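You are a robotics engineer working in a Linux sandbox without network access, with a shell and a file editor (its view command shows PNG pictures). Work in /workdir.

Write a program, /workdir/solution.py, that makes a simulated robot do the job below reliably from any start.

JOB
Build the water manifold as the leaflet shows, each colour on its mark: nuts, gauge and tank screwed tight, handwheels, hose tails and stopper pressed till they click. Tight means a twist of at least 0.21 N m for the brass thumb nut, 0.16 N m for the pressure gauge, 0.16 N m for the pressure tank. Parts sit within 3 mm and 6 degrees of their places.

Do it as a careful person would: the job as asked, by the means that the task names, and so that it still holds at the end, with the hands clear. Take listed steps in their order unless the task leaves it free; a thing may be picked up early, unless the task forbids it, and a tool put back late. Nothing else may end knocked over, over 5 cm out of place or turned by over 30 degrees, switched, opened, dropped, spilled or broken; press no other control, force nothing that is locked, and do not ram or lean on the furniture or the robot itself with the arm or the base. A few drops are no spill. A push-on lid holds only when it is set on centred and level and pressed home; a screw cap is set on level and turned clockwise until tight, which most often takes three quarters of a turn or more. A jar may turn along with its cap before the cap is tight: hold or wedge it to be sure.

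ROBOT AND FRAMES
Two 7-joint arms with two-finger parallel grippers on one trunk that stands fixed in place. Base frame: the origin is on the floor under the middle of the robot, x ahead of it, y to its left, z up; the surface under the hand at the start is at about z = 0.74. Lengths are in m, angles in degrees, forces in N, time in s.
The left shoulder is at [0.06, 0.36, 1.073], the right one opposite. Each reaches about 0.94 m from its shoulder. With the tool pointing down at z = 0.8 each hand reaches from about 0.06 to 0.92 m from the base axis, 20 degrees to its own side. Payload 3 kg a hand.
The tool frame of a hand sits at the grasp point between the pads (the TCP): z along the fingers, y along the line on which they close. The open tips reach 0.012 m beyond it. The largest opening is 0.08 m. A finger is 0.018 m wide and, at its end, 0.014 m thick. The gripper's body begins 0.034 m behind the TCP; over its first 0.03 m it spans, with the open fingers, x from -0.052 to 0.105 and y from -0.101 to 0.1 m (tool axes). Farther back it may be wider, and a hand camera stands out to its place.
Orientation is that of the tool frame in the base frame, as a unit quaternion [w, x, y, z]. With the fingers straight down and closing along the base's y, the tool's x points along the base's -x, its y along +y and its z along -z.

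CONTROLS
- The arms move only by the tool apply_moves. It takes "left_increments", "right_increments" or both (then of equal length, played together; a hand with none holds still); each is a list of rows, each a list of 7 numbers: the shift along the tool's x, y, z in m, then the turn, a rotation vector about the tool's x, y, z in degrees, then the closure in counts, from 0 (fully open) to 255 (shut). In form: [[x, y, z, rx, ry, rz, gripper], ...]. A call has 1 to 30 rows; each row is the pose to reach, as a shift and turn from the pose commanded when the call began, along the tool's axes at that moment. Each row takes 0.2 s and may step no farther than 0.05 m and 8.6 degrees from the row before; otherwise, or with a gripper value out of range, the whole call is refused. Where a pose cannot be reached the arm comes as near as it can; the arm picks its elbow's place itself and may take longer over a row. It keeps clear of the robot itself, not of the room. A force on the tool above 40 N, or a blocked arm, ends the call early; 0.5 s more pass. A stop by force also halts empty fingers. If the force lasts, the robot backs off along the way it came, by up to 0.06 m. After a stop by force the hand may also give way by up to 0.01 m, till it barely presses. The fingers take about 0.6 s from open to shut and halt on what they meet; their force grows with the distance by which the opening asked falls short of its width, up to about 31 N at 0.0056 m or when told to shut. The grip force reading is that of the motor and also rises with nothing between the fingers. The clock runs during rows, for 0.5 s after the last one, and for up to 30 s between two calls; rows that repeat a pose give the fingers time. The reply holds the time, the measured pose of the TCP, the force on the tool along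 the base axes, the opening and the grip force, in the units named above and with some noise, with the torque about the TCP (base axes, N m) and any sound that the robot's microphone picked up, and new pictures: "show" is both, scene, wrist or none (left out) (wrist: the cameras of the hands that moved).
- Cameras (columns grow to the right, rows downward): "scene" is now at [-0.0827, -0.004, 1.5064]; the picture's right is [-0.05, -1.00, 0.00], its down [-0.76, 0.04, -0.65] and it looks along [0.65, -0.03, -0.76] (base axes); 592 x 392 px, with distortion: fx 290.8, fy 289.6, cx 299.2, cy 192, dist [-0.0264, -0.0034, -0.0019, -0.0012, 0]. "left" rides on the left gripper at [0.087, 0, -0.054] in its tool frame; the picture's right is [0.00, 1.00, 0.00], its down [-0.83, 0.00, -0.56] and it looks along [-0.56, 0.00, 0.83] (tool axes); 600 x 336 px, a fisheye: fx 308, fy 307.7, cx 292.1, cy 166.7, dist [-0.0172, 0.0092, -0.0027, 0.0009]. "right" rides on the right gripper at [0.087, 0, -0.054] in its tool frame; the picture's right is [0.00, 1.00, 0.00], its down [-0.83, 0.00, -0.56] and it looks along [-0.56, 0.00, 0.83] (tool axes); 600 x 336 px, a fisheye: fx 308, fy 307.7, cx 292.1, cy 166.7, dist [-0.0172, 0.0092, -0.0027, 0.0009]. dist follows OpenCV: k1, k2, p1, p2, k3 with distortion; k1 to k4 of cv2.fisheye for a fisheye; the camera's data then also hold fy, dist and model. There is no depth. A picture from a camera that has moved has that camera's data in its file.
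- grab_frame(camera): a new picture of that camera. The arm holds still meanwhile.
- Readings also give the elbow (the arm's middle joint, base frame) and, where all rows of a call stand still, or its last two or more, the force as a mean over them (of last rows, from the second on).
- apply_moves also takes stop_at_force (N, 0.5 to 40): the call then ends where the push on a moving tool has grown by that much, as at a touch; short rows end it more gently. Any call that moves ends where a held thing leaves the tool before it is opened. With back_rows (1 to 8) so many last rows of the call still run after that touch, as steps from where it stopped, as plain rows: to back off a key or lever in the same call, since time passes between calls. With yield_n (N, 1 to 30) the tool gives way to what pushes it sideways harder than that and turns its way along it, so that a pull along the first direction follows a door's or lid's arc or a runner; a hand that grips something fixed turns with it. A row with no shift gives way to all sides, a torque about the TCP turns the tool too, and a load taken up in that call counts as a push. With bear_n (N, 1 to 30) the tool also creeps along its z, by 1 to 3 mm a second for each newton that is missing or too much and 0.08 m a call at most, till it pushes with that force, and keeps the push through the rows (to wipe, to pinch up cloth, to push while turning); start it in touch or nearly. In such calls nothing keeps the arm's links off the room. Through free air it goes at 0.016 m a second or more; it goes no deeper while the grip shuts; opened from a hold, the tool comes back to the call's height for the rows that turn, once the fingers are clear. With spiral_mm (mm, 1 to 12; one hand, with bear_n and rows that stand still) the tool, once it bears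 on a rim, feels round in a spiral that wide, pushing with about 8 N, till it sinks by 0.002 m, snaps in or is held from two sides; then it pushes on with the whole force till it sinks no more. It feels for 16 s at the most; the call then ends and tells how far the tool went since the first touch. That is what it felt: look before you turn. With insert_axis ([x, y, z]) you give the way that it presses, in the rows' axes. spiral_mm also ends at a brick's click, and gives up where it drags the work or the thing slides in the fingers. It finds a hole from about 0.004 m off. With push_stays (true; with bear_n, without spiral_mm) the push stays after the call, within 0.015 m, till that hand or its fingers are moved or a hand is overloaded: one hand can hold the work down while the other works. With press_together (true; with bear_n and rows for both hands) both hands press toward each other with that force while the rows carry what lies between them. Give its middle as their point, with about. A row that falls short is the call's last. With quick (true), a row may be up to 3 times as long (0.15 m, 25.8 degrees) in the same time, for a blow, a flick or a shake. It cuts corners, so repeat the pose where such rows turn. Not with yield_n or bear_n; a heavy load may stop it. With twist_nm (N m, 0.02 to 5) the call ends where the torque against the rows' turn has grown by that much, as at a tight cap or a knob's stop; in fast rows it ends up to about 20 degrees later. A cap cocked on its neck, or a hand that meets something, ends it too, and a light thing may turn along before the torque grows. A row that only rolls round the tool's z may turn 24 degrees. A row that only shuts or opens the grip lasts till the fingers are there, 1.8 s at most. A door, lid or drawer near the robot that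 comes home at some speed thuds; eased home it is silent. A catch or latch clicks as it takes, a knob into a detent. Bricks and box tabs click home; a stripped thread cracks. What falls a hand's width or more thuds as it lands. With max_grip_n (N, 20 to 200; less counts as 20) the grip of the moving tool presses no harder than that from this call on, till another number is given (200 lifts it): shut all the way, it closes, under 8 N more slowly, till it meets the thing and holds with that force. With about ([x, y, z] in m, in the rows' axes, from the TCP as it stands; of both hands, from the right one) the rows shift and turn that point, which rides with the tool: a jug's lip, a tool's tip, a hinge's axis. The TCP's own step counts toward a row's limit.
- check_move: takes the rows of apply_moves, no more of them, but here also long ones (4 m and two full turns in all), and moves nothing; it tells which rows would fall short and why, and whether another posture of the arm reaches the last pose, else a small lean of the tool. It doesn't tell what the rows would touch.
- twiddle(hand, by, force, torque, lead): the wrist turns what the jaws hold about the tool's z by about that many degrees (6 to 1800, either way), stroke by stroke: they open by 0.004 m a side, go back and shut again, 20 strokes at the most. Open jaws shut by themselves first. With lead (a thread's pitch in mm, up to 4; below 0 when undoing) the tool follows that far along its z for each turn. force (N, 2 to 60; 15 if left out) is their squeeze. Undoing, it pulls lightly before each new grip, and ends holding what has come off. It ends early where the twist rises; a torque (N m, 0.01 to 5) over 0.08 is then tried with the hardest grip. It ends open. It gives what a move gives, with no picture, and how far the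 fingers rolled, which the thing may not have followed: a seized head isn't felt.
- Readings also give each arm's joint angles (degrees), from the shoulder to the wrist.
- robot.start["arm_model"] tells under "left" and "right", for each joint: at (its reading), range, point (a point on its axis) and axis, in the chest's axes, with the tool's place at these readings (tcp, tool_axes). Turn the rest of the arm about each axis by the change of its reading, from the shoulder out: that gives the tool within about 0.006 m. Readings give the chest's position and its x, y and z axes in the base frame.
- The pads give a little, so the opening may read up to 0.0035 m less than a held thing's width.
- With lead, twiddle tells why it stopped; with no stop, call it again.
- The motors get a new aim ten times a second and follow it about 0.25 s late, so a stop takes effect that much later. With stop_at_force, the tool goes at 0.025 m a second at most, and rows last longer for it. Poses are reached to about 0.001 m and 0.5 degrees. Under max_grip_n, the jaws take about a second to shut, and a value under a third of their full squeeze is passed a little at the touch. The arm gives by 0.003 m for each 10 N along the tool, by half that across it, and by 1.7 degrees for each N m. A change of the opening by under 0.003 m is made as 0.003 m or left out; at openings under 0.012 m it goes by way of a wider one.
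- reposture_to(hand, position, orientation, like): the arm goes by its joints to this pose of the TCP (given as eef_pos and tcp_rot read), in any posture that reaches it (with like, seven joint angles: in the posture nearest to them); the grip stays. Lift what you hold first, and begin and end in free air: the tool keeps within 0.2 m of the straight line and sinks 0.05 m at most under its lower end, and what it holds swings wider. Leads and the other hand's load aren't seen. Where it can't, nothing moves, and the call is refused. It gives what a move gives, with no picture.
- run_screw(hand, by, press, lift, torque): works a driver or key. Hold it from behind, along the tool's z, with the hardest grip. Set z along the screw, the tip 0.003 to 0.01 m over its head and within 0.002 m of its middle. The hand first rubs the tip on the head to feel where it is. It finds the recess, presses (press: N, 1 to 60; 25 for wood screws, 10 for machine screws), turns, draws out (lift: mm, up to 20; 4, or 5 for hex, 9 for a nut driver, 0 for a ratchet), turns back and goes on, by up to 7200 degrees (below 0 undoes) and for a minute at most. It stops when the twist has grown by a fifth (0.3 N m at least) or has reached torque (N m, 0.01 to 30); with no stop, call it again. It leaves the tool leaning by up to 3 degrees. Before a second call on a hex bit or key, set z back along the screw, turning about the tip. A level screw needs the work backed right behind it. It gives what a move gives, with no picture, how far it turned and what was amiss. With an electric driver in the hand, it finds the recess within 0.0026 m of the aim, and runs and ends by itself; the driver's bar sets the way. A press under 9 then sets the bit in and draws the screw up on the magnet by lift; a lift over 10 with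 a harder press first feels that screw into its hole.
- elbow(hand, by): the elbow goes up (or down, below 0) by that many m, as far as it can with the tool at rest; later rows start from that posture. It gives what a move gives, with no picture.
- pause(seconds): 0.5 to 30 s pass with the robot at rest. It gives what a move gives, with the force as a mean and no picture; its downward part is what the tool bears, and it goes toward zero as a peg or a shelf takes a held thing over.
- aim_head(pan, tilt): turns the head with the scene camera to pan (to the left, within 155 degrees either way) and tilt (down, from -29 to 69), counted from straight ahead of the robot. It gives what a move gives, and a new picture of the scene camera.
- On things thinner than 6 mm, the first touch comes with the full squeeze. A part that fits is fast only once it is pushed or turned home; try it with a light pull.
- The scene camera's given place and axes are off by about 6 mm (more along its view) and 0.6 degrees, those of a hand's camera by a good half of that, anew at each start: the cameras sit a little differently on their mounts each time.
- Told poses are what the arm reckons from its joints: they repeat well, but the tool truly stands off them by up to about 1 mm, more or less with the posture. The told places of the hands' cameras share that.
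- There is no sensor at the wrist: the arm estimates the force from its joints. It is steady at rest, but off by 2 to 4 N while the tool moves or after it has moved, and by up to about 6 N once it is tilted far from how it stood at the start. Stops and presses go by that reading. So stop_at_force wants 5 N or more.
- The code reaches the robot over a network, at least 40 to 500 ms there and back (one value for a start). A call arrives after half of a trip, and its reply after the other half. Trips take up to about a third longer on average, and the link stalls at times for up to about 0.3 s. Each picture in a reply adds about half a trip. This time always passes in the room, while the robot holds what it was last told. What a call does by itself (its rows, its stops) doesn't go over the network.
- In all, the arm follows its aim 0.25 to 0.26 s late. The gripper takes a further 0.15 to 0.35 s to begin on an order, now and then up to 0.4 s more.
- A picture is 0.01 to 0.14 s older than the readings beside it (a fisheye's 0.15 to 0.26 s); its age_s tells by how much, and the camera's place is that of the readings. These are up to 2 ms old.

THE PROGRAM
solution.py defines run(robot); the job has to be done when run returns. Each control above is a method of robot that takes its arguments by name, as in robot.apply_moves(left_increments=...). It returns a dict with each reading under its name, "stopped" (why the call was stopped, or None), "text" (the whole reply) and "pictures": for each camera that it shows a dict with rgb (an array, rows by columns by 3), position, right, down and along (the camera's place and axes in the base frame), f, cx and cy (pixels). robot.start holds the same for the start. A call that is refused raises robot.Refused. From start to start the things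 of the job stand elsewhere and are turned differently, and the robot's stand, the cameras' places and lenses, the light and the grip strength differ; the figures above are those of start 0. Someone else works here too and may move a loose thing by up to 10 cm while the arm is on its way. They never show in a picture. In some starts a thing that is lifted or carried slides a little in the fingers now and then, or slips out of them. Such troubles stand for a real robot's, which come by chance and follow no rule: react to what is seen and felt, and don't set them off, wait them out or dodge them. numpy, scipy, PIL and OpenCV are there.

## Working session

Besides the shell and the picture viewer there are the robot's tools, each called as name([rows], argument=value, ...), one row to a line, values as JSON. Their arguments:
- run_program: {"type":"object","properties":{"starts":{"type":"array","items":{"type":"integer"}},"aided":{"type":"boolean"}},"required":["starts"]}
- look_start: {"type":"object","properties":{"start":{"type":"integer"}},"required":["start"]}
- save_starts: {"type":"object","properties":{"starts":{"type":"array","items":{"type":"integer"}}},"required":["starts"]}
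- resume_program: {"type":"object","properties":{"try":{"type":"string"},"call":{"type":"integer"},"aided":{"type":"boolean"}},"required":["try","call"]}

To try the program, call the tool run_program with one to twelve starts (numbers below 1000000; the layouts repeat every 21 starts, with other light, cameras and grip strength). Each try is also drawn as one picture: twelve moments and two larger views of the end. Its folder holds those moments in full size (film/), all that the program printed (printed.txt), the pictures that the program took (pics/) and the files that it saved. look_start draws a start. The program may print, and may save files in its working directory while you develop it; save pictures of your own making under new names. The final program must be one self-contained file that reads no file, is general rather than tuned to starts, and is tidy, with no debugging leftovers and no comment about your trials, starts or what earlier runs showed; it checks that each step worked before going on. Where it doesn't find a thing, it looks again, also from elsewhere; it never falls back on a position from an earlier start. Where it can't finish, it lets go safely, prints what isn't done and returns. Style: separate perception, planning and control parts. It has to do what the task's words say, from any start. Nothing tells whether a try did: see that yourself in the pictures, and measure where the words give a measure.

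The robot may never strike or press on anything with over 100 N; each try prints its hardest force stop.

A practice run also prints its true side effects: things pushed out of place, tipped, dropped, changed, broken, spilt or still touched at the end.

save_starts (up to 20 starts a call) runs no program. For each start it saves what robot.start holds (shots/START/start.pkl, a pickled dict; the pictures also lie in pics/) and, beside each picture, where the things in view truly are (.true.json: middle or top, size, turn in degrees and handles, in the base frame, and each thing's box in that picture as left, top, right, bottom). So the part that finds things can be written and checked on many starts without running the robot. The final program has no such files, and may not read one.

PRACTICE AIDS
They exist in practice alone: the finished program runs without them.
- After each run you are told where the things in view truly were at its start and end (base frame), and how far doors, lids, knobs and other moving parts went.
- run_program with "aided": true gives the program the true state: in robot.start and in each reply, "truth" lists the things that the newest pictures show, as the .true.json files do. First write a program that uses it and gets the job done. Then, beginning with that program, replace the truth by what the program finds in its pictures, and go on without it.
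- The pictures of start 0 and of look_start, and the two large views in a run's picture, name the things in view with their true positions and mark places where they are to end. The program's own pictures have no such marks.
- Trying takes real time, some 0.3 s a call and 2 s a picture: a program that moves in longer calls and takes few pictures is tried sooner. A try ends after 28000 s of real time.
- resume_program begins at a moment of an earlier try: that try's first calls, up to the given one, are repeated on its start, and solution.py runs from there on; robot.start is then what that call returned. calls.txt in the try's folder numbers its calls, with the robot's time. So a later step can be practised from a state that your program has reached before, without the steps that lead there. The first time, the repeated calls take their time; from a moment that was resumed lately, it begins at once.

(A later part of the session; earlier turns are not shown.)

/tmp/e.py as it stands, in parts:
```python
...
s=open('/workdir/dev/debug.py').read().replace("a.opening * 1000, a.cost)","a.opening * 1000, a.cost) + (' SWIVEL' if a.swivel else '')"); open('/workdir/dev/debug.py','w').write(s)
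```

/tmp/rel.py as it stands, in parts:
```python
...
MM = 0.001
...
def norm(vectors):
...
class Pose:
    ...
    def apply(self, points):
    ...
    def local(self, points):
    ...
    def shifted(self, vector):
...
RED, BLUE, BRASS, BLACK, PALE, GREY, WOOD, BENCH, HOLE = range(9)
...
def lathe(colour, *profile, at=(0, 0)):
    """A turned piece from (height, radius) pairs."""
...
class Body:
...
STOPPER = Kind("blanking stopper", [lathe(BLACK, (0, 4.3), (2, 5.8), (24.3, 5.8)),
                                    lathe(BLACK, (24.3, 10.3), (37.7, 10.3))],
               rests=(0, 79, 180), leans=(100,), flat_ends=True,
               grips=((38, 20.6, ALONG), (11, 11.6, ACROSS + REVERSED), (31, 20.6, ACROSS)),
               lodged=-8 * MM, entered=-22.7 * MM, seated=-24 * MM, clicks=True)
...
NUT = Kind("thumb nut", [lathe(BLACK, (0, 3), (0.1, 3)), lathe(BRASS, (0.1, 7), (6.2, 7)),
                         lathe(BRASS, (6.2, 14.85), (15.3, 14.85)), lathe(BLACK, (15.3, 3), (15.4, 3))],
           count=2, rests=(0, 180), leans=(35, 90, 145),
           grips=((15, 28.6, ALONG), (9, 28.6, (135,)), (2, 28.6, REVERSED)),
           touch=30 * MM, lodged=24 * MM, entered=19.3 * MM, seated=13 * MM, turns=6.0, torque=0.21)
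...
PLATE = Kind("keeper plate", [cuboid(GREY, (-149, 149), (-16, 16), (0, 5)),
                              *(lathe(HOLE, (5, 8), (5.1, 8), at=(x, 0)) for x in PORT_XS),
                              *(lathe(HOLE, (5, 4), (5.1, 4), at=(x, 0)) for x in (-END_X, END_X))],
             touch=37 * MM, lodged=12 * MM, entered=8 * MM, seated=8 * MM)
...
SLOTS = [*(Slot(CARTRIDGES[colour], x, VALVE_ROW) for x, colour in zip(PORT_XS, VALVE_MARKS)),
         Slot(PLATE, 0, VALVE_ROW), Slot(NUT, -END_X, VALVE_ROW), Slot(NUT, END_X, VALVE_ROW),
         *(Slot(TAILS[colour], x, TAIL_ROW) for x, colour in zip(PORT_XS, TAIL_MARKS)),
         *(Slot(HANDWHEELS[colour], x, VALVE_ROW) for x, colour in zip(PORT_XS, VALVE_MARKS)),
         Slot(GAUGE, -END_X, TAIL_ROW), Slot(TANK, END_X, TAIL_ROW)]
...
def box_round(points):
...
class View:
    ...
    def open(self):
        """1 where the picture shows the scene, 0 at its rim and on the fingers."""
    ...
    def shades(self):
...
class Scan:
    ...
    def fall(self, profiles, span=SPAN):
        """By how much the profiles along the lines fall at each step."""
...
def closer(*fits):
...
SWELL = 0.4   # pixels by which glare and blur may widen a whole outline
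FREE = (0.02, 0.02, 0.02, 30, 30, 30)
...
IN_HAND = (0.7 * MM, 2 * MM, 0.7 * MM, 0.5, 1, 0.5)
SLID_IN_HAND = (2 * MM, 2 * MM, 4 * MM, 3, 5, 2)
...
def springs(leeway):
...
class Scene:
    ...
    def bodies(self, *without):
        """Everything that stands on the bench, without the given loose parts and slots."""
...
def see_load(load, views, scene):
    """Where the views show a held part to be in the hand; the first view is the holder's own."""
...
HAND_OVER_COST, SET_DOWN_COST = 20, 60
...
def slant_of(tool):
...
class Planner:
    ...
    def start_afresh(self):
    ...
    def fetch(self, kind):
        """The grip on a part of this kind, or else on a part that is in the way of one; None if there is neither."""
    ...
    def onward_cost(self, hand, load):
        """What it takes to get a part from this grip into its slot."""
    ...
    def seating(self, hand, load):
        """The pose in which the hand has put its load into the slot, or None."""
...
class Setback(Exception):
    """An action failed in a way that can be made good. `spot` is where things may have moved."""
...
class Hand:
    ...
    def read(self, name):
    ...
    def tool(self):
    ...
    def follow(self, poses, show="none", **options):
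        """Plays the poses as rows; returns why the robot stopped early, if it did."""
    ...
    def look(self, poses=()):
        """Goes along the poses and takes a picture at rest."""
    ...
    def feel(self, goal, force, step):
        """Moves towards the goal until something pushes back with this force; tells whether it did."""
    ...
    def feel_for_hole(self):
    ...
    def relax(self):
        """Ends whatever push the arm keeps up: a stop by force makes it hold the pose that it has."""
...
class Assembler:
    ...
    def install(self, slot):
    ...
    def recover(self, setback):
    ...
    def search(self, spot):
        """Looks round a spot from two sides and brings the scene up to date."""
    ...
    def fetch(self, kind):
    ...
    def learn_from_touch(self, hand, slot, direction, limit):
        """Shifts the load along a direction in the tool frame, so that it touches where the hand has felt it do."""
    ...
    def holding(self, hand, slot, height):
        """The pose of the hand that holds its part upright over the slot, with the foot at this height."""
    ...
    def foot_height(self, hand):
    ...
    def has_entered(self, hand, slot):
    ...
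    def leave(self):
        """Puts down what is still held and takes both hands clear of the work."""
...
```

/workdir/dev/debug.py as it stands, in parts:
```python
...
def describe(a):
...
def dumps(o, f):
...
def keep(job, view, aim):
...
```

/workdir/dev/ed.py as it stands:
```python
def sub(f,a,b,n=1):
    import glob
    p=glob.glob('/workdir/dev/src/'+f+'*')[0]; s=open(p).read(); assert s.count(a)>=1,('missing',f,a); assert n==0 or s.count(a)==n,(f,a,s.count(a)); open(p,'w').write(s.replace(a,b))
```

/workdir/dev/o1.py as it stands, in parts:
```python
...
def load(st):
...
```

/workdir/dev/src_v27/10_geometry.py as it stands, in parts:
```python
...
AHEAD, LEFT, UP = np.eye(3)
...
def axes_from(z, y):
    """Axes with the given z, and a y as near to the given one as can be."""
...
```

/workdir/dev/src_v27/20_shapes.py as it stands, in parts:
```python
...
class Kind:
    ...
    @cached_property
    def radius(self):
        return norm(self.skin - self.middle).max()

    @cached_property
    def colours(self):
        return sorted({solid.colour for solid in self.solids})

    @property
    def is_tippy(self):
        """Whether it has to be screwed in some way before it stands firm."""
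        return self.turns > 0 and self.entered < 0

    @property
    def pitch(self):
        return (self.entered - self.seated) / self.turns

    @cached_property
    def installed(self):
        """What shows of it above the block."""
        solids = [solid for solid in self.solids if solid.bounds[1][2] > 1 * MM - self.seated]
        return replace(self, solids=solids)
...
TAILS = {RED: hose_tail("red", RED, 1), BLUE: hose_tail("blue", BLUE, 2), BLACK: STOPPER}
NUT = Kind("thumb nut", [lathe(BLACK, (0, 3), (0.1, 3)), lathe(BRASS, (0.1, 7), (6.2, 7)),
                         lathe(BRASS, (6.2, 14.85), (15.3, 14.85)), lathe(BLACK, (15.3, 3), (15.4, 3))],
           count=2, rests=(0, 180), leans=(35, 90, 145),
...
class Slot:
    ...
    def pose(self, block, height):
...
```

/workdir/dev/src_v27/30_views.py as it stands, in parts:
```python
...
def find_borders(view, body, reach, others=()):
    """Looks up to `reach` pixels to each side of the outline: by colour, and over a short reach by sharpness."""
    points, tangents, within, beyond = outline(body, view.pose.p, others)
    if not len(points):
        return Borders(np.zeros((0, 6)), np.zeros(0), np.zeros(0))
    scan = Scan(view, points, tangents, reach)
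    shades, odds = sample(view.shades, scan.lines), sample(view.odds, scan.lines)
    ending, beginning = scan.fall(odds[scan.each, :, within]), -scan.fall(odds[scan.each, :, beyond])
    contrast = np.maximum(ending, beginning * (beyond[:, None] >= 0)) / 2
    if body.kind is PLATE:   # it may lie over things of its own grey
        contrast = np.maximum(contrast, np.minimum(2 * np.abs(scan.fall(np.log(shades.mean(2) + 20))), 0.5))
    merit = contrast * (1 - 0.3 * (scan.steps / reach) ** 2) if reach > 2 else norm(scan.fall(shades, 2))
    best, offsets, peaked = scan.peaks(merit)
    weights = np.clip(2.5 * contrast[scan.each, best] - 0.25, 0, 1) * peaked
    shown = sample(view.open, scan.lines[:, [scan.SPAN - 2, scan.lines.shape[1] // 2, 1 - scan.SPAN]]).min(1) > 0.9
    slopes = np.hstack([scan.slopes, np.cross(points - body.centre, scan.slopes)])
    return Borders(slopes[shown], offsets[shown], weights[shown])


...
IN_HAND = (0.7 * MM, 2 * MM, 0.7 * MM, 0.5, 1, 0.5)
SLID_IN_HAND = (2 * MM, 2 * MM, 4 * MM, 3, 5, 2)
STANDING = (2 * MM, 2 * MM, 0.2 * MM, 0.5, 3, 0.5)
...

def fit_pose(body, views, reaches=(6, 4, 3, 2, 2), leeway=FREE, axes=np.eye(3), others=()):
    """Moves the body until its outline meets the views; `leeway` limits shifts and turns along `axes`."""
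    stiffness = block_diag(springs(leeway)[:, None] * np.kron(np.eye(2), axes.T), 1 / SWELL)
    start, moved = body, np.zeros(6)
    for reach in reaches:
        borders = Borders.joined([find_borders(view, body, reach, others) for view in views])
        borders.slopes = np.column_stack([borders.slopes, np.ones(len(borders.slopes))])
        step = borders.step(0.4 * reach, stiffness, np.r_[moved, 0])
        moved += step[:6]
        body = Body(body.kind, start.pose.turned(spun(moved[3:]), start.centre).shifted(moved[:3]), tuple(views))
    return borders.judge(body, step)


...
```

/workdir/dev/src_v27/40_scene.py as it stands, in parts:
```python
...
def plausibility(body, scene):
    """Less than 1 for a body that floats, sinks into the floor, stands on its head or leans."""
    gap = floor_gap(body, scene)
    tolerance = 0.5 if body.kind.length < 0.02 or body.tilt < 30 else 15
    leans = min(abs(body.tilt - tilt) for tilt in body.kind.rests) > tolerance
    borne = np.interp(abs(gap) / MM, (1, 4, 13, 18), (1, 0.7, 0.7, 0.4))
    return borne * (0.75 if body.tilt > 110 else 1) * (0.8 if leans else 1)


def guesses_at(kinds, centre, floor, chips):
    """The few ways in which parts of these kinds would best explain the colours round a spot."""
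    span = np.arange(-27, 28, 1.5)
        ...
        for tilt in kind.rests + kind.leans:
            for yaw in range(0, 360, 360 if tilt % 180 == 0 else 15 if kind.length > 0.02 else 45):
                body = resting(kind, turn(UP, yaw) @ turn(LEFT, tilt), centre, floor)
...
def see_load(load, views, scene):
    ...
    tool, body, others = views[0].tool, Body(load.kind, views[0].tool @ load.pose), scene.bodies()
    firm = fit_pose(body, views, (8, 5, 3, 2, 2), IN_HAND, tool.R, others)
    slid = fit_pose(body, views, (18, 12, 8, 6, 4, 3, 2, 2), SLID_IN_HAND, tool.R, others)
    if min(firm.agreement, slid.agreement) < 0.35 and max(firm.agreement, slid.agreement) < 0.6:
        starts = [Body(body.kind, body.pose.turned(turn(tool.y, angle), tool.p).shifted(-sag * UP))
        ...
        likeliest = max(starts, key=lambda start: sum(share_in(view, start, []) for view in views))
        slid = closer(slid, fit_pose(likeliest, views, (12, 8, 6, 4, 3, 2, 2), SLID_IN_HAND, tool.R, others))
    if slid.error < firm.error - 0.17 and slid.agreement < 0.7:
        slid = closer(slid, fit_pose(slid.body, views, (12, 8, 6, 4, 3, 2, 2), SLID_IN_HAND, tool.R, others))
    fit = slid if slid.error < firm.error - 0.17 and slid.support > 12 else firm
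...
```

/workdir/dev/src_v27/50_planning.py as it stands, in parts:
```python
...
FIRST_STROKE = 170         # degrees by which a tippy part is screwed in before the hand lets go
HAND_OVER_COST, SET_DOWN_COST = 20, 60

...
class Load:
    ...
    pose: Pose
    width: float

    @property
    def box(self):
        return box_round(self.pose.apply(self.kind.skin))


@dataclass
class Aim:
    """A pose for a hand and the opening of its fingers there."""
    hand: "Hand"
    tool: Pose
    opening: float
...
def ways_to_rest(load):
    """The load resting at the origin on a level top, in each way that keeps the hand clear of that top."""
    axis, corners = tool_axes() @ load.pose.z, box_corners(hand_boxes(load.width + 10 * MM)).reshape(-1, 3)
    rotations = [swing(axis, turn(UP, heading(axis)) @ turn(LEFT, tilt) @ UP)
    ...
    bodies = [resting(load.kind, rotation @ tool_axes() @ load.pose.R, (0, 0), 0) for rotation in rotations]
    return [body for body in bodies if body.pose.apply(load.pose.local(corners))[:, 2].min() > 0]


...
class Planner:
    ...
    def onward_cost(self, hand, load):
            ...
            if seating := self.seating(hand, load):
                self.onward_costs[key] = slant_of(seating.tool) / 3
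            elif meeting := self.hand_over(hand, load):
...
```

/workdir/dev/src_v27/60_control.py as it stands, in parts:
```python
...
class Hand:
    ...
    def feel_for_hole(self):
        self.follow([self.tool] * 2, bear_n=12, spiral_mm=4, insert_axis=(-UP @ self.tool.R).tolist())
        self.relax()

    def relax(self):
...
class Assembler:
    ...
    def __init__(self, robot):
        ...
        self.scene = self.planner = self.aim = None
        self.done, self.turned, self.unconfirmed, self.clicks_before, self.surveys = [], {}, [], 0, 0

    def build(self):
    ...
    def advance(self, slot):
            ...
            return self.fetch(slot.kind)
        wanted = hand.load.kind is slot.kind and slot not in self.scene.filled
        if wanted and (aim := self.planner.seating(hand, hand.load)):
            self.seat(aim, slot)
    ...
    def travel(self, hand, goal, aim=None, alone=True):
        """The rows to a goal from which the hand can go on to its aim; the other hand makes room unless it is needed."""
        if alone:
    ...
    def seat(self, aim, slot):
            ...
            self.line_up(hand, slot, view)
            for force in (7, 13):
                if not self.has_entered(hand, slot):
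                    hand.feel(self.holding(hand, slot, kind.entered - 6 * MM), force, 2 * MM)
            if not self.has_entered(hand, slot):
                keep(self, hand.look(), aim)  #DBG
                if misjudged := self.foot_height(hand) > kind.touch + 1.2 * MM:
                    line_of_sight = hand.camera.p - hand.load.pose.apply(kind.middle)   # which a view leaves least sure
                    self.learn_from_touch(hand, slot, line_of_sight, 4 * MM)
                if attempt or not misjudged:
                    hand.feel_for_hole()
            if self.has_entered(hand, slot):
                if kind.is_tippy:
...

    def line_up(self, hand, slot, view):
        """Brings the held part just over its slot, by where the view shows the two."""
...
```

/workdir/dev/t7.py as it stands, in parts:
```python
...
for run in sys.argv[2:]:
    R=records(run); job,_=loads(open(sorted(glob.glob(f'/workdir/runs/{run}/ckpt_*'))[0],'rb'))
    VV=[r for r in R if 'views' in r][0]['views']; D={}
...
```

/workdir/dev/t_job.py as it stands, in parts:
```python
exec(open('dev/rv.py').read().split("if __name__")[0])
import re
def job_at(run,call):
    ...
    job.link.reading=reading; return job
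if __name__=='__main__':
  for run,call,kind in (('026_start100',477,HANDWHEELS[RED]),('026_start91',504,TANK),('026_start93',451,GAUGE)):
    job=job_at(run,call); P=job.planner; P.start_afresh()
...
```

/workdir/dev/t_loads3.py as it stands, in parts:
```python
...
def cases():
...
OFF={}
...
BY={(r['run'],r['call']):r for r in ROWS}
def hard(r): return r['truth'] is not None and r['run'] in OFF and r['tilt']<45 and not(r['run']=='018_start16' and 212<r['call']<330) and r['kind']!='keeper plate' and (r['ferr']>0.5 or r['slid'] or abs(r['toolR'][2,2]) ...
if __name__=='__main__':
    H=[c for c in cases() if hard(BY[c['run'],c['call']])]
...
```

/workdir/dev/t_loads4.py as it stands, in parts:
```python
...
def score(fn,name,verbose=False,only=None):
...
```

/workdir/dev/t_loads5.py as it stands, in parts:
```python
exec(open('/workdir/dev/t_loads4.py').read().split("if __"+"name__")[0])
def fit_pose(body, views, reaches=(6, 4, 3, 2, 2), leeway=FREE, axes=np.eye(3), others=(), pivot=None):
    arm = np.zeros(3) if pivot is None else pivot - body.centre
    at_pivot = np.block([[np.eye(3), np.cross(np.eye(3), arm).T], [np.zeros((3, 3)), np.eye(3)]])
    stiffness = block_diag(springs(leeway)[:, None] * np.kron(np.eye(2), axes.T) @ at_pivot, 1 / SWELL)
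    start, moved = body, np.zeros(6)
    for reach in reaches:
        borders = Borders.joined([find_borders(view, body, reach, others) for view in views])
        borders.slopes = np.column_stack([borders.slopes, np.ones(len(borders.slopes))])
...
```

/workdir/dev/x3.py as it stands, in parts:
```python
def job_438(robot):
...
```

View /workdir/v/a.png

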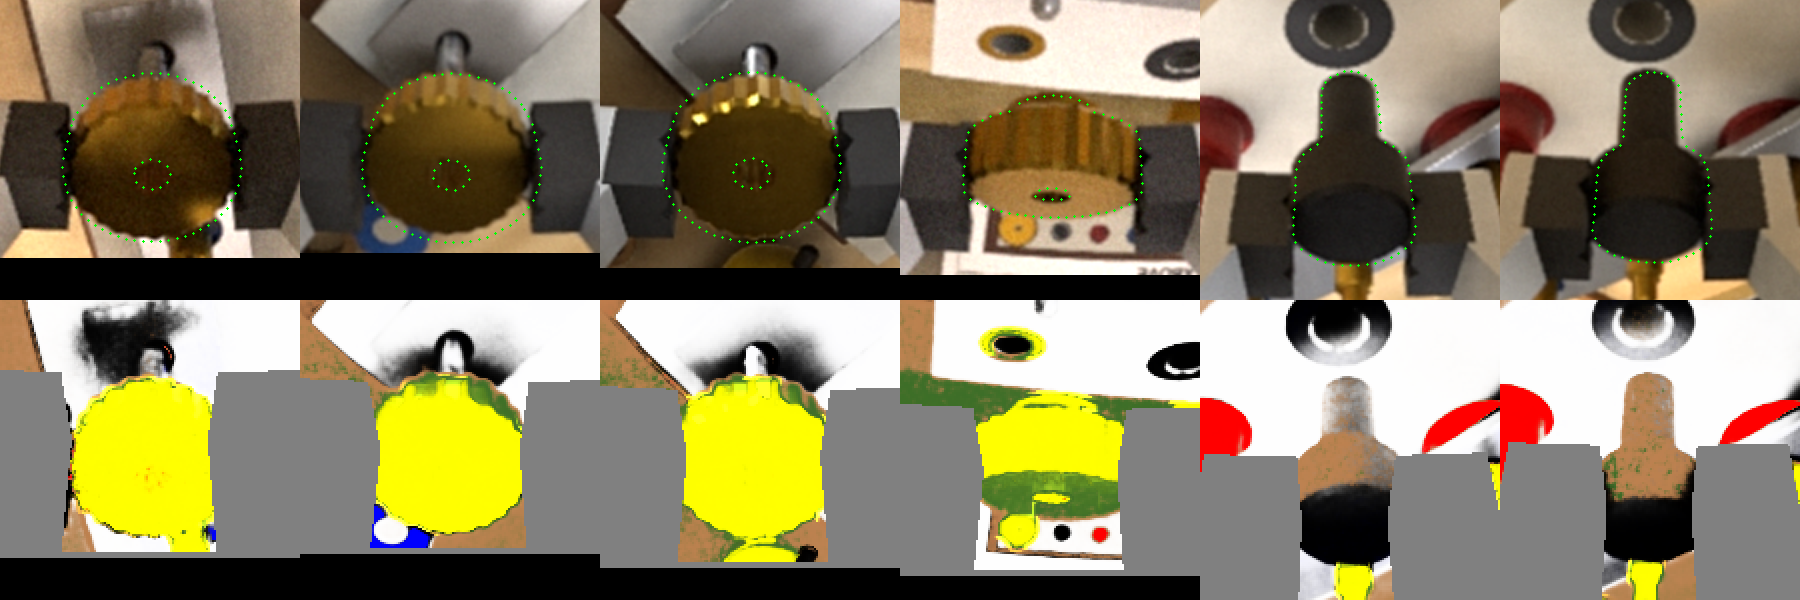

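```bash
cd /workdir; export OMP_NUM_THREADS=1; python3 - <<'E'
exec(open('/workdir/dev/ed.py').read())
sub('30','''SLID_IN_HAND = (2 * MM, 2 * MM, 4 * MM, 3, 5, 2)''','''SLID_IN_HAND = (MM, 2 * MM, 4 * MM, 3, 5, 2)''')
sub('30','''def fit_pose(body, views, reaches=(6, 4, 3, 2, 2), leeway=FREE, axes=np.eye(3), others=()):
    """Moves the body until its outline meets the views; `leeway` limits shifts and turns along `axes`."""
    stiffness = block_diag(springs(leeway)[:, None] * np.kron(np.eye(2), axes.T), 1 / SWELL)
''','''def fit_pose(body, views, reaches=(6, 4, 3, 2, 2), leeway=FREE, axes=np.eye(3), others=(), pivot=None):
    """Moves the body until its outline meets the views; `leeway` limits shifts and turns along `axes` at `pivot`."""
    at_pivot = np.eye(6)
    if pivot is not None:
        at_pivot[:3, 3:] = np.cross(np.eye(3), pivot - body.centre).T
    stiffness = block_diag(springs(leeway)[:, None] * np.kron(np.eye(2), axes.T) @ at_pivot, 1 / SWELL)
''')
sub('30','''    if body.kind is PLATE:   # it may lie over things of its own grey
        contrast = np.maximum(contrast, np.minimum(2 * np.abs(scan.fall(np.log(shades.mean(2) + 20))), 0.5))
''','''    darkening = scan.fall(np.log(shades.mean(2) + 20))
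    if body.kind is PLATE:   # it may lie over things of its own grey
        contrast = np.maximum(contrast, np.minimum(2 * np.abs(darkening), 0.5))
    elif body.kind is STOPPER:   # from close by it takes the tint of what is round it
        contrast = np.maximum(contrast, np.minimum(-0.6 * darkening, 0.5))
''')
sub('40','''    firm = fit_pose(body, views, (8, 5, 3, 2, 2), IN_HAND, tool.R, others)
    slid = fit_pose(body, views, (18, 12, 8, 6, 4, 3, 2, 2), SLID_IN_HAND, tool.R, others)
''','''
    def fit_slid(start, reaches=(12, 8, 6, 4, 3, 2, 2)):
        return fit_pose(start, views, reaches, SLID_IN_HAND, axes_from(-UP, tool.y), others, tool.p)

    firm = fit_pose(body, views, (8, 5, 3, 2, 2), IN_HAND, tool.R, others)
    slid = fit_slid(body, (18, 12, 8, 6, 4, 3, 2, 2))
''')
sub('40','''closer(slid, fit_pose(likeliest, views, (12, 8, 6, 4, 3, 2, 2), SLID_IN_HAND, tool.R, others))''','''closer(slid, fit_slid(likeliest))''')
sub('40','''closer(slid, fit_pose(slid.body, views, (12, 8, 6, 4, 3, 2, 2), SLID_IN_HAND, tool.R, others))''','''closer(slid, fit_slid(slid.body))''')
E
grep -n "def axes_from" -A6 dev/src/10_geometry.py; python3 - <<'E'
exec(open('/workdir/dev/t_loads4.py').read().split("if __"+"name__")[0])
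score(see_load,'new',True)
E
```

```text
47:def axes_from(z, y):
48-    """Axes with the given z, and a y as near to the given one as can be."""
49-    z = unit(z)
50-    x = unit(np.cross(y, z))
51-    return np.column_stack([x, np.cross(z, x), z])
52-
53-
new n 114 horiz mean 1.54 >2: 27 >3: 12 vert mean 1.05 >2.5: 6 tilt mean 2.2 >5: 11
   017_start17 400 blue handwheel down -0.0 err [ 1.3  1.5 -0.3] tilt 21/22
   017_start6 201 thumb nut down 0.4 err [-0.5 -1.   2.9] tilt 2/9
   017_start6 424 red handwheel down 0.0 err [ 3.7  0.3 -2.7] tilt 0/2
   017_start8 255 blue hose tail down 0.0 err [ 2.4  0.3 -0.5] tilt 0/1
   017_start8 397 blanking stopper down 0.0 err [-2.1 -0.3  2.1] tilt 1/1
   017_start8 485 red handwheel down 0.4 err [-0.4  2.6 -0.3] tilt 0/1
   017_start9 507 red handwheel down 0.4 err [ 2.5 -0.4 -1.9] tilt 1/4
   018_start12 390 blue handwheel down 0.4 err [ 1.9  0.9 -2.1] tilt 1/3
   018_start12 434 red handwheel down 0.4 err [ 3.6  0.  -2.8] tilt 0/9
   018_start18 433 red handwheel down 0.4 err [ 0.3  1.1 -2.3] tilt 0/6
   018_start5 286 blue hose tail down -0.0 err [-1.   1.1  2.6] tilt 1/1
   018_start5 380 blue handwheel down 0.0 err [ 2.1  1.4 -1.1] tilt 0/1
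   023_start25 155 thumb nut down -0.0 err [ 2.1  1.2 -0.9] tilt 2/1
   023_start32 258 blue hose tail down 0.0 err [-1.3  1.   2.8] tilt 0/2
   023_start73 222 thumb nut down 0.2 err [1.5 0.5 0.3] tilt 8/2
   024_start49 368 blanking stopper down 0.0 err [-3.  -0.4  2.3] tilt 0/5
   024_start49 461 red handwheel down -0.0 err [ 0.4  0.3 -0.2] tilt 1/6
   024_start56 57 blue cartridge down -0.0 err [ 2.7 -0.5 -2.3] tilt 0/0
   024_start56 496 red handwheel down 0.0 err [-3.3  0.6  1.7] tilt 0/0
   024_start57 138 thumb nut down 0.0 err [-1.8  1.9  2.2] tilt 0/1
   024_start57 435 red handwheel down 0.4 err [ 1.7  0.8 -2.1] tilt 0/3
   024_start61 191 thumb nut down -0.4 err [1.7 1.4 1.2] tilt 0/1
   024_start61 450 red handwheel down 0.4 err [-2.6  0.4  1.9] tilt 1/1
   024_start79 229 thumb nut down -0.4 err [-5.5 -0.7  4.2] tilt 23/0
   024_start79 432 blue handwheel down -0.7 err [ 0.1 -0.4 -2.3] tilt 1/9
   024_start79 468 red handwheel down -0.0 err [ 2.2 -1.1 -1.6] tilt 1/2
   026_start100 437 blue handwheel down 0.4 err [-0.3  0.3 -1.6] tilt 1/6
   026_start91 412 blue handwheel down 0.4 err [-3.7  1.7  1.9] tilt 10/11
   026_start95 201 red cartridge down -0.0 err [-2.2 -0.2  1.1] tilt 1/0
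   027_start111 209 thumb nut down 0.4 err [ 0.2 -1.   1.9] tilt 2/7
   027_start117 136 thumb nut down 0.0 err [ 3.4  0.1 -0.9] tilt 1/1
   027_start117 387 blue handwheel down 0.4 err [-3.2  1.2  1.3] tilt 0/1
   027_start117 433 red handwheel down 0.4 err [-3.3  0.8  1.7] tilt 2/3
   028 442 red handwheel down 0.4 err [-4.7  0.5  7.3] tilt 0/32
   028 449 red handwheel down 0.4 err [-4.5 -0.1  8.5] tilt 1/32
```

```bash
cd /workdir; export OMP_NUM_THREADS=1; cat > /tmp/n.py <<'E'
exec(open('/workdir/dev/t_loads3.py').read().split("if __"+"name__==")[0])
C=[c for c in cases() if c['load'].kind is NUT and c['truth'] and c['run'] in OFF and c['run']!='018_start16' and c['truth']['tilt']<45]
for c in C: c['true']=c['truth']['centre']-OFF[c['run']]
dumps(C,open('/workdir/dev/nut_loads.pkl','wb'))
for r,h0,h1,hole in ((14.85,6.2,15.3,1),(14.5,6.2,15.3,1),(14.25,6.2,15.3,1),(14.5,6.2,15.3,0),(14.5,6.6,15.0,1),(14.5,5.8,15.6,1)):
    K=replace(NUT,solids=[lathe(BLACK, (0, 3), (0.1, 3)), lathe(BRASS, (0.1, 7), (h0, 7)),lathe(BRASS, (h0, r), (h1, r))]+[lathe(BLACK, (h1, 3), (h1+.1, 3))]*hole)
    E=[]
    for c in C:
        v=c['view']; l=replace(c['load'],kind=K); f=fit_pose(Body(K,v.tool@l.pose),[v],(8,5,3,2,2),IN_HAND,v.tool.R,c['scene'].bodies())
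        b=Body(K,v.tool@see_load(l,[v],c['scene']).pose); d=(b.centre-c['true'])*1000
        E.append((abs(v.tool.R[2,0])>0.15,f.error,norm(d[:2]),abs(b.tilt-c['truth']['tilt']),*(d@v.tool.R)))
    E=np.array(E); s=E[:,0]>0
    print(r,h0,h1,hole,'upright',E[~s,1:].mean(0),'slant',E[s,1:].mean(0),'max',E[:,2].max().round(1),E[:,3].max().round(0),len(E),s.sum())
E
python3 /tmp/n.py
```

```text
14.85 6.2 15.3 1 upright [0.39 1.03 0.73 0.1  0.38 0.18] slant [ 0.66  1.27  3.57 -0.29  0.19  1.15] max 3.4 23.0 67 14
14.5 6.2 15.3 1 upright [0.39 1.01 0.59 0.24 0.33 0.14] slant [0.58 0.99 1.85 0.14 0.09 0.9 ] max 3.7 7.0 67 14
14.25 6.2 15.3 1 upright [0.39 1.   0.59 0.32 0.33 0.09] slant [0.56 0.92 1.95 0.23 0.09 0.92] max 3.7 7.0 67 14
14.5 6.2 15.3 0 upright [0.27 1.02 0.51 0.14 0.33 0.34] slant [0.48 1.04 1.66 0.23 0.16 1.01] max 3.6 7.0 67 14
14.5 6.6 15.0 1 upright [0.44 1.06 0.75 0.4  0.31 0.23] slant [0.56 0.82 1.75 0.1  0.16 1.03] max 3.8 8.0 67 14
14.5 5.8 15.6 1 upright [ 0.32  0.96  0.76 -0.01  0.33  0.14] slant [0.65 1.12 1.93 0.11 0.29 0.83] max 3.1 7.0 67 14
```

```bash
cd /workdir; export OMP_NUM_THREADS=1; sed -i 's/lathe(BRASS, (6.2, 14.85), (15.3, 14.85))/lathe(BRASS, (6.1, 14.45), (15.3, 14.45))/; s/lathe(BRASS, (0.1, 7), (6.2, 7))/lathe(BRASS, (0.1, 7), (6.1, 7))/' dev/src/20_shapes.py; cat > /tmp/n.py <<'E'
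exec(open('/workdir/dev/t_loads3.py').read().split("if __"+"name__==")[0])
C=[c for c in cases() if 'wheel' in c['load'].kind.name and c['truth'] and c['run'] in OFF and c['run']!='018_start16' and c['truth']['tilt']<45]
for c in C: c['true']=c['truth']['centre']-OFF[c['run']]
for prof in (((0, 15), (3, 16.4), (12, 16.4), (14.5, 14.9)),((0, 14.7), (3, 16.1), (12, 16.1), (14.5, 14.6)),((0, 15.3), (3, 16.7), (12, 16.7), (14.5, 15.2)),((0, 14), (2, 16.4), (12.5, 16.4), (14.5, 14)),((0, 14), (2.5, 16.4), (12, 16.4), (14.5, 14)),((0.4, 15), (3, 16.4), (12, 16.4), (14.5, 14.9))):
    E=[]
    for c in C:
        K0=c['load'].kind; K=replace(K0,solids=[lathe(K0.solids[0].colour,*prof),K0.solids[1]])
        v=c['view']; l=replace(c['load'],kind=K); f=fit_pose(Body(K,v.tool@l.pose),[v],(8,5,3,2,2),IN_HAND,v.tool.R,c['scene'].bodies())
        b=Body(K,v.tool@see_load(l,[v],c['scene']).pose); d=(b.pose.apply(K0.middle)-c['true'])*1000
        E.append((abs(v.tool.R[2,0])>0.15,f.error,norm(d[:2]),abs(b.tilt-c['truth']['tilt']),*(d@v.tool.R)))
    E=np.array(E); s=E[:,0]>0
    print(prof,'upright',E[~s,1:].mean(0),'slant',E[s,1:].mean(0),'max',E[:,2].max().round(1),E[:,3].max().round(0),len(E),s.sum(),flush=True)
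E
python3 /tmp/n.py
```

```text
((0, 15), (3, 16.4), (12, 16.4), (14.5, 14.9)) upright [ 0.39  0.95  0.76 -0.01  0.35 -0.24] slant [ 0.62  1.75  2.68 -0.1   0.41 -0.75] max 4.5 9.0 128 29
((0, 14.7), (3, 16.1), (12, 16.1), (14.5, 14.6)) upright [ 0.38  0.96  0.75  0.13  0.35 -0.34] slant [ 0.61  1.66  2.56 -0.1   0.36 -0.74] max 4.5 9.0 128 29
((0, 15.3), (3, 16.7), (12, 16.7), (14.5, 15.2)) upright [ 0.42  0.97  0.89 -0.11  0.34 -0.14] slant [ 0.62  1.83  2.9  -0.03  0.35 -0.83] max 4.6 9.0 128 29
((0, 14), (2, 16.4), (12.5, 16.4), (14.5, 14)) upright [ 0.4   1.    0.71  0.17  0.35 -0.45] slant [ 0.59  1.64  2.23 -0.11  0.26 -0.66] max 4.8 9.0 128 29
((0, 14), (2.5, 16.4), (12, 16.4), (14.5, 14)) upright [ 0.4   1.01  0.74  0.19  0.35 -0.46] slant [ 0.59  1.6   2.45 -0.14  0.28 -0.66] max 4.7 9.0 128 29
((0.4, 15), (3, 16.4), (12, 16.4), (14.5, 14.9)) upright [ 0.38  0.95  0.76  0.11  0.35 -0.29] slant [ 0.58  1.72  2.55 -0.12  0.28 -0.61] max 4.6 9.0 128 29
```

```bash
cd /workdir; export OMP_NUM_THREADS=1; grep -n "length < 0.02\|length > 0.02" dev/src/*; python3 - <<'E'
exec(open('/workdir/dev/ed.py').read())
sub('20','''    @property
    def is_tippy(self):''','''    @property
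    def is_disc(self):
        return self.radius < 0.02

    @property
    def is_tippy(self):''')
sub('40','body.kind.length < 0.02 or','body.kind.is_disc or')
sub('40','15 if kind.length > 0.02 else 45','45 if kind.is_disc else 15')
sub('50','HAND_OVER_COST, SET_DOWN_COST = 20, 60','HAND_OVER_COST, EDGE_ON_COST, SET_DOWN_COST = 20, 35, 60')
sub('50','''    width: float

    @property
    def box(self):
        return box_round(self.pose.apply(self.kind.skin))
''','''    width: float
    doubtful: bool = False     # whether it has proved to be somewhere else

    @property
    def box(self):
        return box_round(self.pose.apply(self.kind.skin))

    @property
    def is_edge_on(self):
        """Whether the hand's camera sees it so much from the side that it cannot tell where its axis is."""
        return self.pose.z[0] < -0.2
''')
sub('50','''    """The load resting at the origin on a level top, in each way that keeps the hand clear of that top."""
''','''    """The load on a level top at the origin, in each way that keeps the hand clear of it; a disc may hover a little."""
''')
sub('50','''    return [body for body in bodies if body.pose.apply(load.pose.local(corners))[:, 2].min() > 0]
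''','''    lifts = [max(-body.pose.apply(load.pose.local(corners))[:, 2].min(), 0) for body in bodies]
    return [Body(body.kind, body.pose.shifted(lift * UP))
            for body, lift in zip(bodies, lifts) if lift <= 3.5 * MM * load.kind.is_disc]
''')
sub('50','self.onward_costs[key] = slant_of(seating.tool) / 3','self.onward_costs[key] = slant_of(seating.tool) / 3 + EDGE_ON_COST * load.is_edge_on')
sub('60','''        self.follow([self.tool] * 2, bear_n=12, spiral_mm=4, insert_axis=(-UP @ self.tool.R).tolist())
        self.relax()
''','''        """Presses the load down and feels round with it; returns how far sideways that has taken the hand."""
        start = self.tool
        self.follow([start] * 2, bear_n=12, spiral_mm=4, insert_axis=(-UP @ start.R).tolist())
        self.relax()
        return norm((self.tool.p - start.p)[:2])
''')
sub('60','wanted = hand.load.kind is slot.kind and slot not in self.scene.filled\n','wanted = hand.load.kind is slot.kind and slot not in self.scene.filled and not hand.load.doubtful\n')
sub('60','''            for force in (7, 13):
                if not self.has_entered(hand, slot):
                    hand.feel(self.holding(hand, slot, kind.entered - 6 * MM), force, 2 * MM)
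            if not self.has_entered(hand, slot):
                keep(self, hand.look(), aim)  #DBG
                if misjudged := self.foot_height(hand) > kind.touch + 1.2 * MM:
                    line_of_sight = hand.camera.p - hand.load.pose.apply(kind.middle)   # which a view leaves least sure
                    self.learn_from_touch(hand, slot, line_of_sight, 4 * MM)
                if attempt or not misjudged:
                    hand.feel_for_hole()
''','''            for force in (7, 13):
                if not self.has_entered(hand, slot):
                    hand.feel(self.holding(hand, slot, kind.entered - 6 * MM), force, 2 * MM)
            if not self.has_entered(hand, slot):
                keep(self, hand.look(), aim)  #DBG
                if misjudged := self.foot_height(hand) > kind.touch + 1.2 * MM:
                    line_of_sight = hand.camera.p - hand.load.pose.apply(kind.middle)   # which a view leaves least sure
                    self.learn_from_touch(hand, slot, line_of_sight, 4 * MM)
                if attempt or not misjudged:
                    self.feel_in(hand, slot)
''')
sub('60','''    def line_up(self, hand, slot, view):''','''    def feel_in(self, hand, slot):
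        """Feels for the slot. A disc that is far off its pin tips in the fingers as if it sank, so it is taken anew."""
        strayed = hand.feel_for_hole() > 3 * MM and slot not in self.retaken
        if slot.kind.is_disc and (strayed or not self.has_entered(hand, slot)):
            self.retaken.append(slot)
            hand.load = replace(hand.load, doubtful=True)
            raise Setback(hand, f"the {slot.kind.name} is not where it seemed to be in the hand")

    def line_up(self, hand, slot, view):''')
sub('60','''        self.done, self.turned, self.unconfirmed, self.clicks_before, self.surveys = [], {}, [], 0, 0
''','''        self.done, self.turned, self.retaken, self.unconfirmed = [], {}, [], []
        self.clicks_before = self.surveys = 0
''')
sub('60','"""The rows to a goal from which the hand can go on to its aim; the other hand makes room unless it is needed."""','"""The rows to a goal from which the hand can go on to its aim; the other hand makes room if it is idle."""')
E
cat > /tmp/e.py <<'E'
exec(open('/workdir/dev/t_job.py').read().split("if __name__=='__main__':")[0].replace('"if __name__"','"if __"+"name__"'))
for run,call in (('027_start117',433),('027_start114',446),('027_start121',446),('027_start117',387),('026_start100',437),('026_start91',412),('027_start113',448),('027_start113',490),('027_start111',209),('026_start99',436),('026_start93',441),('026_start89',431)):
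    ck=max(k for k in (int(re.search(r'ckpt_(\d+)',f).group(1)) for f in glob.glob(f'/workdir/runs/{run}/ckpt_*')) if k<call)
    job=job_at(run,ck); P=job.planner; P.start_afresh(); slot=next(s for s in SLOTS if s not in job.done)
    a=P.fetch(slot.kind); print(run,call,describe(a),a.load.pose.z.round(2),'onward %.0f'%P.onward_cost(a.hand,a.load),flush=True)
E
python3 /tmp/e.py
```

```text
dev/src/40_scene.py:196:    tolerance = 0.5 if body.kind.length < 0.02 or body.tilt < 30 else 15
dev/src/40_scene.py:210:            for yaw in range(0, 360, 360 if tilt % 180 == 0 else 15 if kind.length > 0.02 else 45):
027_start117 433 L red handwheel t29 y90 (0.428 0.425 0.758) spin -90 tilt 0 open 49 cost 22 [ 0.48 -0.   -0.87] onward 10
027_start114 446 L red handwheel t41 y2 (0.766 0.231 0.763) spin 169 tilt 18 open 49 cost 22 [ 0.42 -0.   -0.91] onward 8
027_start121 446 R blue handwheel t41 y-87 (0.501 -0.454 0.763) spin 104 tilt 10 open 49 cost 71 [ 0.66 -0.   -0.75] onward 60
027_start117 387 L blue handwheel t31 y-175 (0.311 -0.286 0.764) spin 18 tilt 9 open 49 cost 30 [ 0.42  0.   -0.91] onward 8
026_start100 437 R blue handwheel t40 y-87 (0.501 -0.455 0.766) spin -87 tilt 15 open 49 cost 60 [-0.42 -0.   -0.91] onward 43
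026_start91 412 R blue handwheel t39 y-172 (0.414 -0.335 0.764) spin 21 tilt 16 open 49 cost 26 [ 0.42 -0.   -0.91] onward 8
027_start113 448 R blue handwheel t35 y-41 (0.611 -0.434 0.759) spin 139 tilt 10 open 49 cost 18 [ 0.42  0.   -0.91] onward 8
027_start113 490 L red handwheel t33 y89 (0.351 0.423 0.763) spin 102 tilt 10 open 49 cost 56 [-0.42 -0.   -0.91] onward 43Traceback (most recent call last):
  File "/tmp/e.py", line 5, in <module>
    a=P.fetch(slot.kind); print(run,call,describe(a),a.load.pose.z.round(2),'onward %.0f'%P.onward_cost(a.hand,a.load),flush=True)
                                         ~~~~~~~~^^^
  File "<string>", line 25, in describe
AttributeError: 'NoneType' object has no attribute 'hand'
```

```bash
cd /workdir; export OMP_NUM_THREADS=1; python3 - <<'E'
s=open('/workdir/dev/x3.py').read().split('def run(robot)')[0]
open('/workdir/dev/x3.py','w').write(s+'''def run(robot):
    job, hand, slot = job_438(robot); job.retaken = []; job.planner.start_afresh()
    try: job.feel_in(hand, slot)
    except Setback as s: job.recover(s)
    job.install(slot); job.leave()
''')
E
python3 dev/build.py dev extra=dev/x3.py
```

```text
2608 lines
```

resume_program(try="027_start117", call=438, aided=true)

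```text
start 117: the program ran to its end; ended at 1091 s after 31 calls; force stops 0; side effects: none; picture: runs/029_start117/film.png
truly, at the start (base frame, m): manifold block middle [0.505, -0.01, 0.789], turned -90.0 degrees; valve cartridge middle [0.522, -0.407, 0.779], turned 25.0 degrees; valve cartridge middle [0.545, -0.309, 0.779], turned 148.0 degrees; valve cartridge middle [0.47, 0.366, 0.779], turned -66.0 degrees; valve cartridge middle [0.594, 0.312, 0.779], turned 98.0 degrees; keeper plate middle [0.375, -0.01, 0.759], turned -90.0 degrees; valve handwheel middle [0.316, -0.287, 0.752], turned -76.0 degrees; hose tail middle [0.36, -0.4, 0.759], turned 51.0 degrees; valve handwheel middle [0.441, -0.315, 0.756], turned 7.0 degrees; hose tail middle [0.422, -0.42, 0.759], turned 28.0 degrees; valve handwheel middle [0.314, 0.086, 0.752], turned -132.0 degrees; hose tail middle [0.407, 0.249, 0.759], turned -48.0 degrees; valve handwheel middle [0.43, 0.421, 0.752], turned 91.0 degrees; blanking stopper middle [0.473, 0.251, 0.758], turned 175.0 degrees; brass thumb nut middle [0.52, 0.365, 0.757], turned -84.0 degrees; brass thumb nut middle [0.459, -0.242, 0.757], turned 92.0 degrees
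truly, at the end (base frame, m): manifold block middle [0.503, -0.009, 0.789], turned -90.0 degrees; valve cartridge middle [0.476, 0.017, 0.805], turned 80.0 degrees; valve cartridge middle [0.475, 0.069, 0.805], turned 174.0 degrees; valve cartridge middle [0.477, -0.087, 0.805], turned -112.0 degrees; valve cartridge middle [0.476, -0.036, 0.805], turned 73.0 degrees; keeper plate middle [0.476, -0.008, 0.809], turned -90.0 degrees; valve handwheel middle [0.476, 0.017, 0.835], turned 29.0 degrees; hose tail middle [0.535, 0.069, 0.806], turned -145.0 degrees; valve handwheel middle [0.475, 0.069, 0.835], turned 80.0 degrees; hose tail middle [0.535, 0.017, 0.806], turned -171.0 degrees; valve handwheel middle [0.476, -0.036, 0.835], turned -29.0 degrees; hose tail middle [0.536, -0.035, 0.806], turned 166.0 degrees; valve handwheel middle [0.477, -0.087, 0.835], turned -133.0 degrees; blanking stopper middle [0.536, -0.087, 0.794], turned 132.0 degrees; brass thumb nut middle [0.474, 0.125, 0.82], turned 160.0 degrees; brass thumb nut middle [0.476, -0.143, 0.82], turned 20.0 degrees
```

```bash
cd /workdir; cut -c1-230 runs/029_start117/log.txt
```

```text
 439  1031    > apply_moves {'bear_n': 12, 'spiral_mm': 4} stopped in row 2 (left hand): it sank and bears again, or is held from two sides; the commanded pose is now the measured one ['the left tool went since the first touch: [-
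 440  1033 SETBACK the red handwheel is not where it seemed to be in the hand
 441  1034 aim L red handwheel t0 y85 (0.384 0.175 0.765) spin -90 tilt 25 open 43 cost 7
 446  1043 load red handwheel firm 0.79 slid 0.78 ag 0.28 n 17 was [ 3.08  0.28 15.85] [-0.42 -0.04 -0.91] is [ 4.27 -1.37 17.36] [-0.41 -0.04 -0.91]
 449  1049 aim L red handwheel t0 y-159 (0.384 0.172 0.764) spin -165 tilt 0 open 49 cost 3
 451  1053 confirm red handwheel ag 0.88 share 0.99 shift [-0.03  0.    0.01]
 451  1053 pick L red handwheel t0 y-169 (0.383 0.168 0.764) spin -165 tilt 0 open 49 cost 3
 456  1062 aim L  (0.474 -0.085 0.843) spin 138 tilt 0 open 47 cost 4
 458  1066 load red handwheel firm 0.36 slid 0.35 ag 0.84 n 53 was [ 0.39 -0.   15.17] [ 0.  0. -1.] is [-0.09  0.4  14.84] [-0.01 -0.   -1.  ]
 458  1066 block ag 0.88 n 162 [ 0.69 -1.62 -0.17] -0.14
 459  1068 height 40.9 entered 29.3 off [ 0.5  -0.02]
 460  1070 height 30.3 entered 29.3 off [ 0.36 -0.31]
 460  1070 height 30.3 entered 29.3 off [ 0.36 -0.31]
 460  1070 height 30.3 entered 29.3 off [ 0.36 -0.31]
 461  1072 aim L  (0.475 -0.087 0.853) spin 140 tilt 0 open 0 cost 4
 463  1075 block ag 0.87 n 165 [ 0.25 -0.37 -0.21] -0.06
 463  1075 slot red handwheel at +78 mm along the block ag 0.81 n 77 share 0.99 [0.36 0.36 1.57]
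 465  1079 press from 1.4
 466  1084    > apply_moves {'stop_at_force': 34} stopped in row 18 (left hand): the force on the tool changed by as much as was asked; the commanded pose now lies on the row's line, as far  ['heard: snap']
 466  1084 press to 0.2 1
```

```bash
cd /workdir; cp -r dev/src dev/src_v30; python3 dev/build.py dev
```

```text
2592 lines
```

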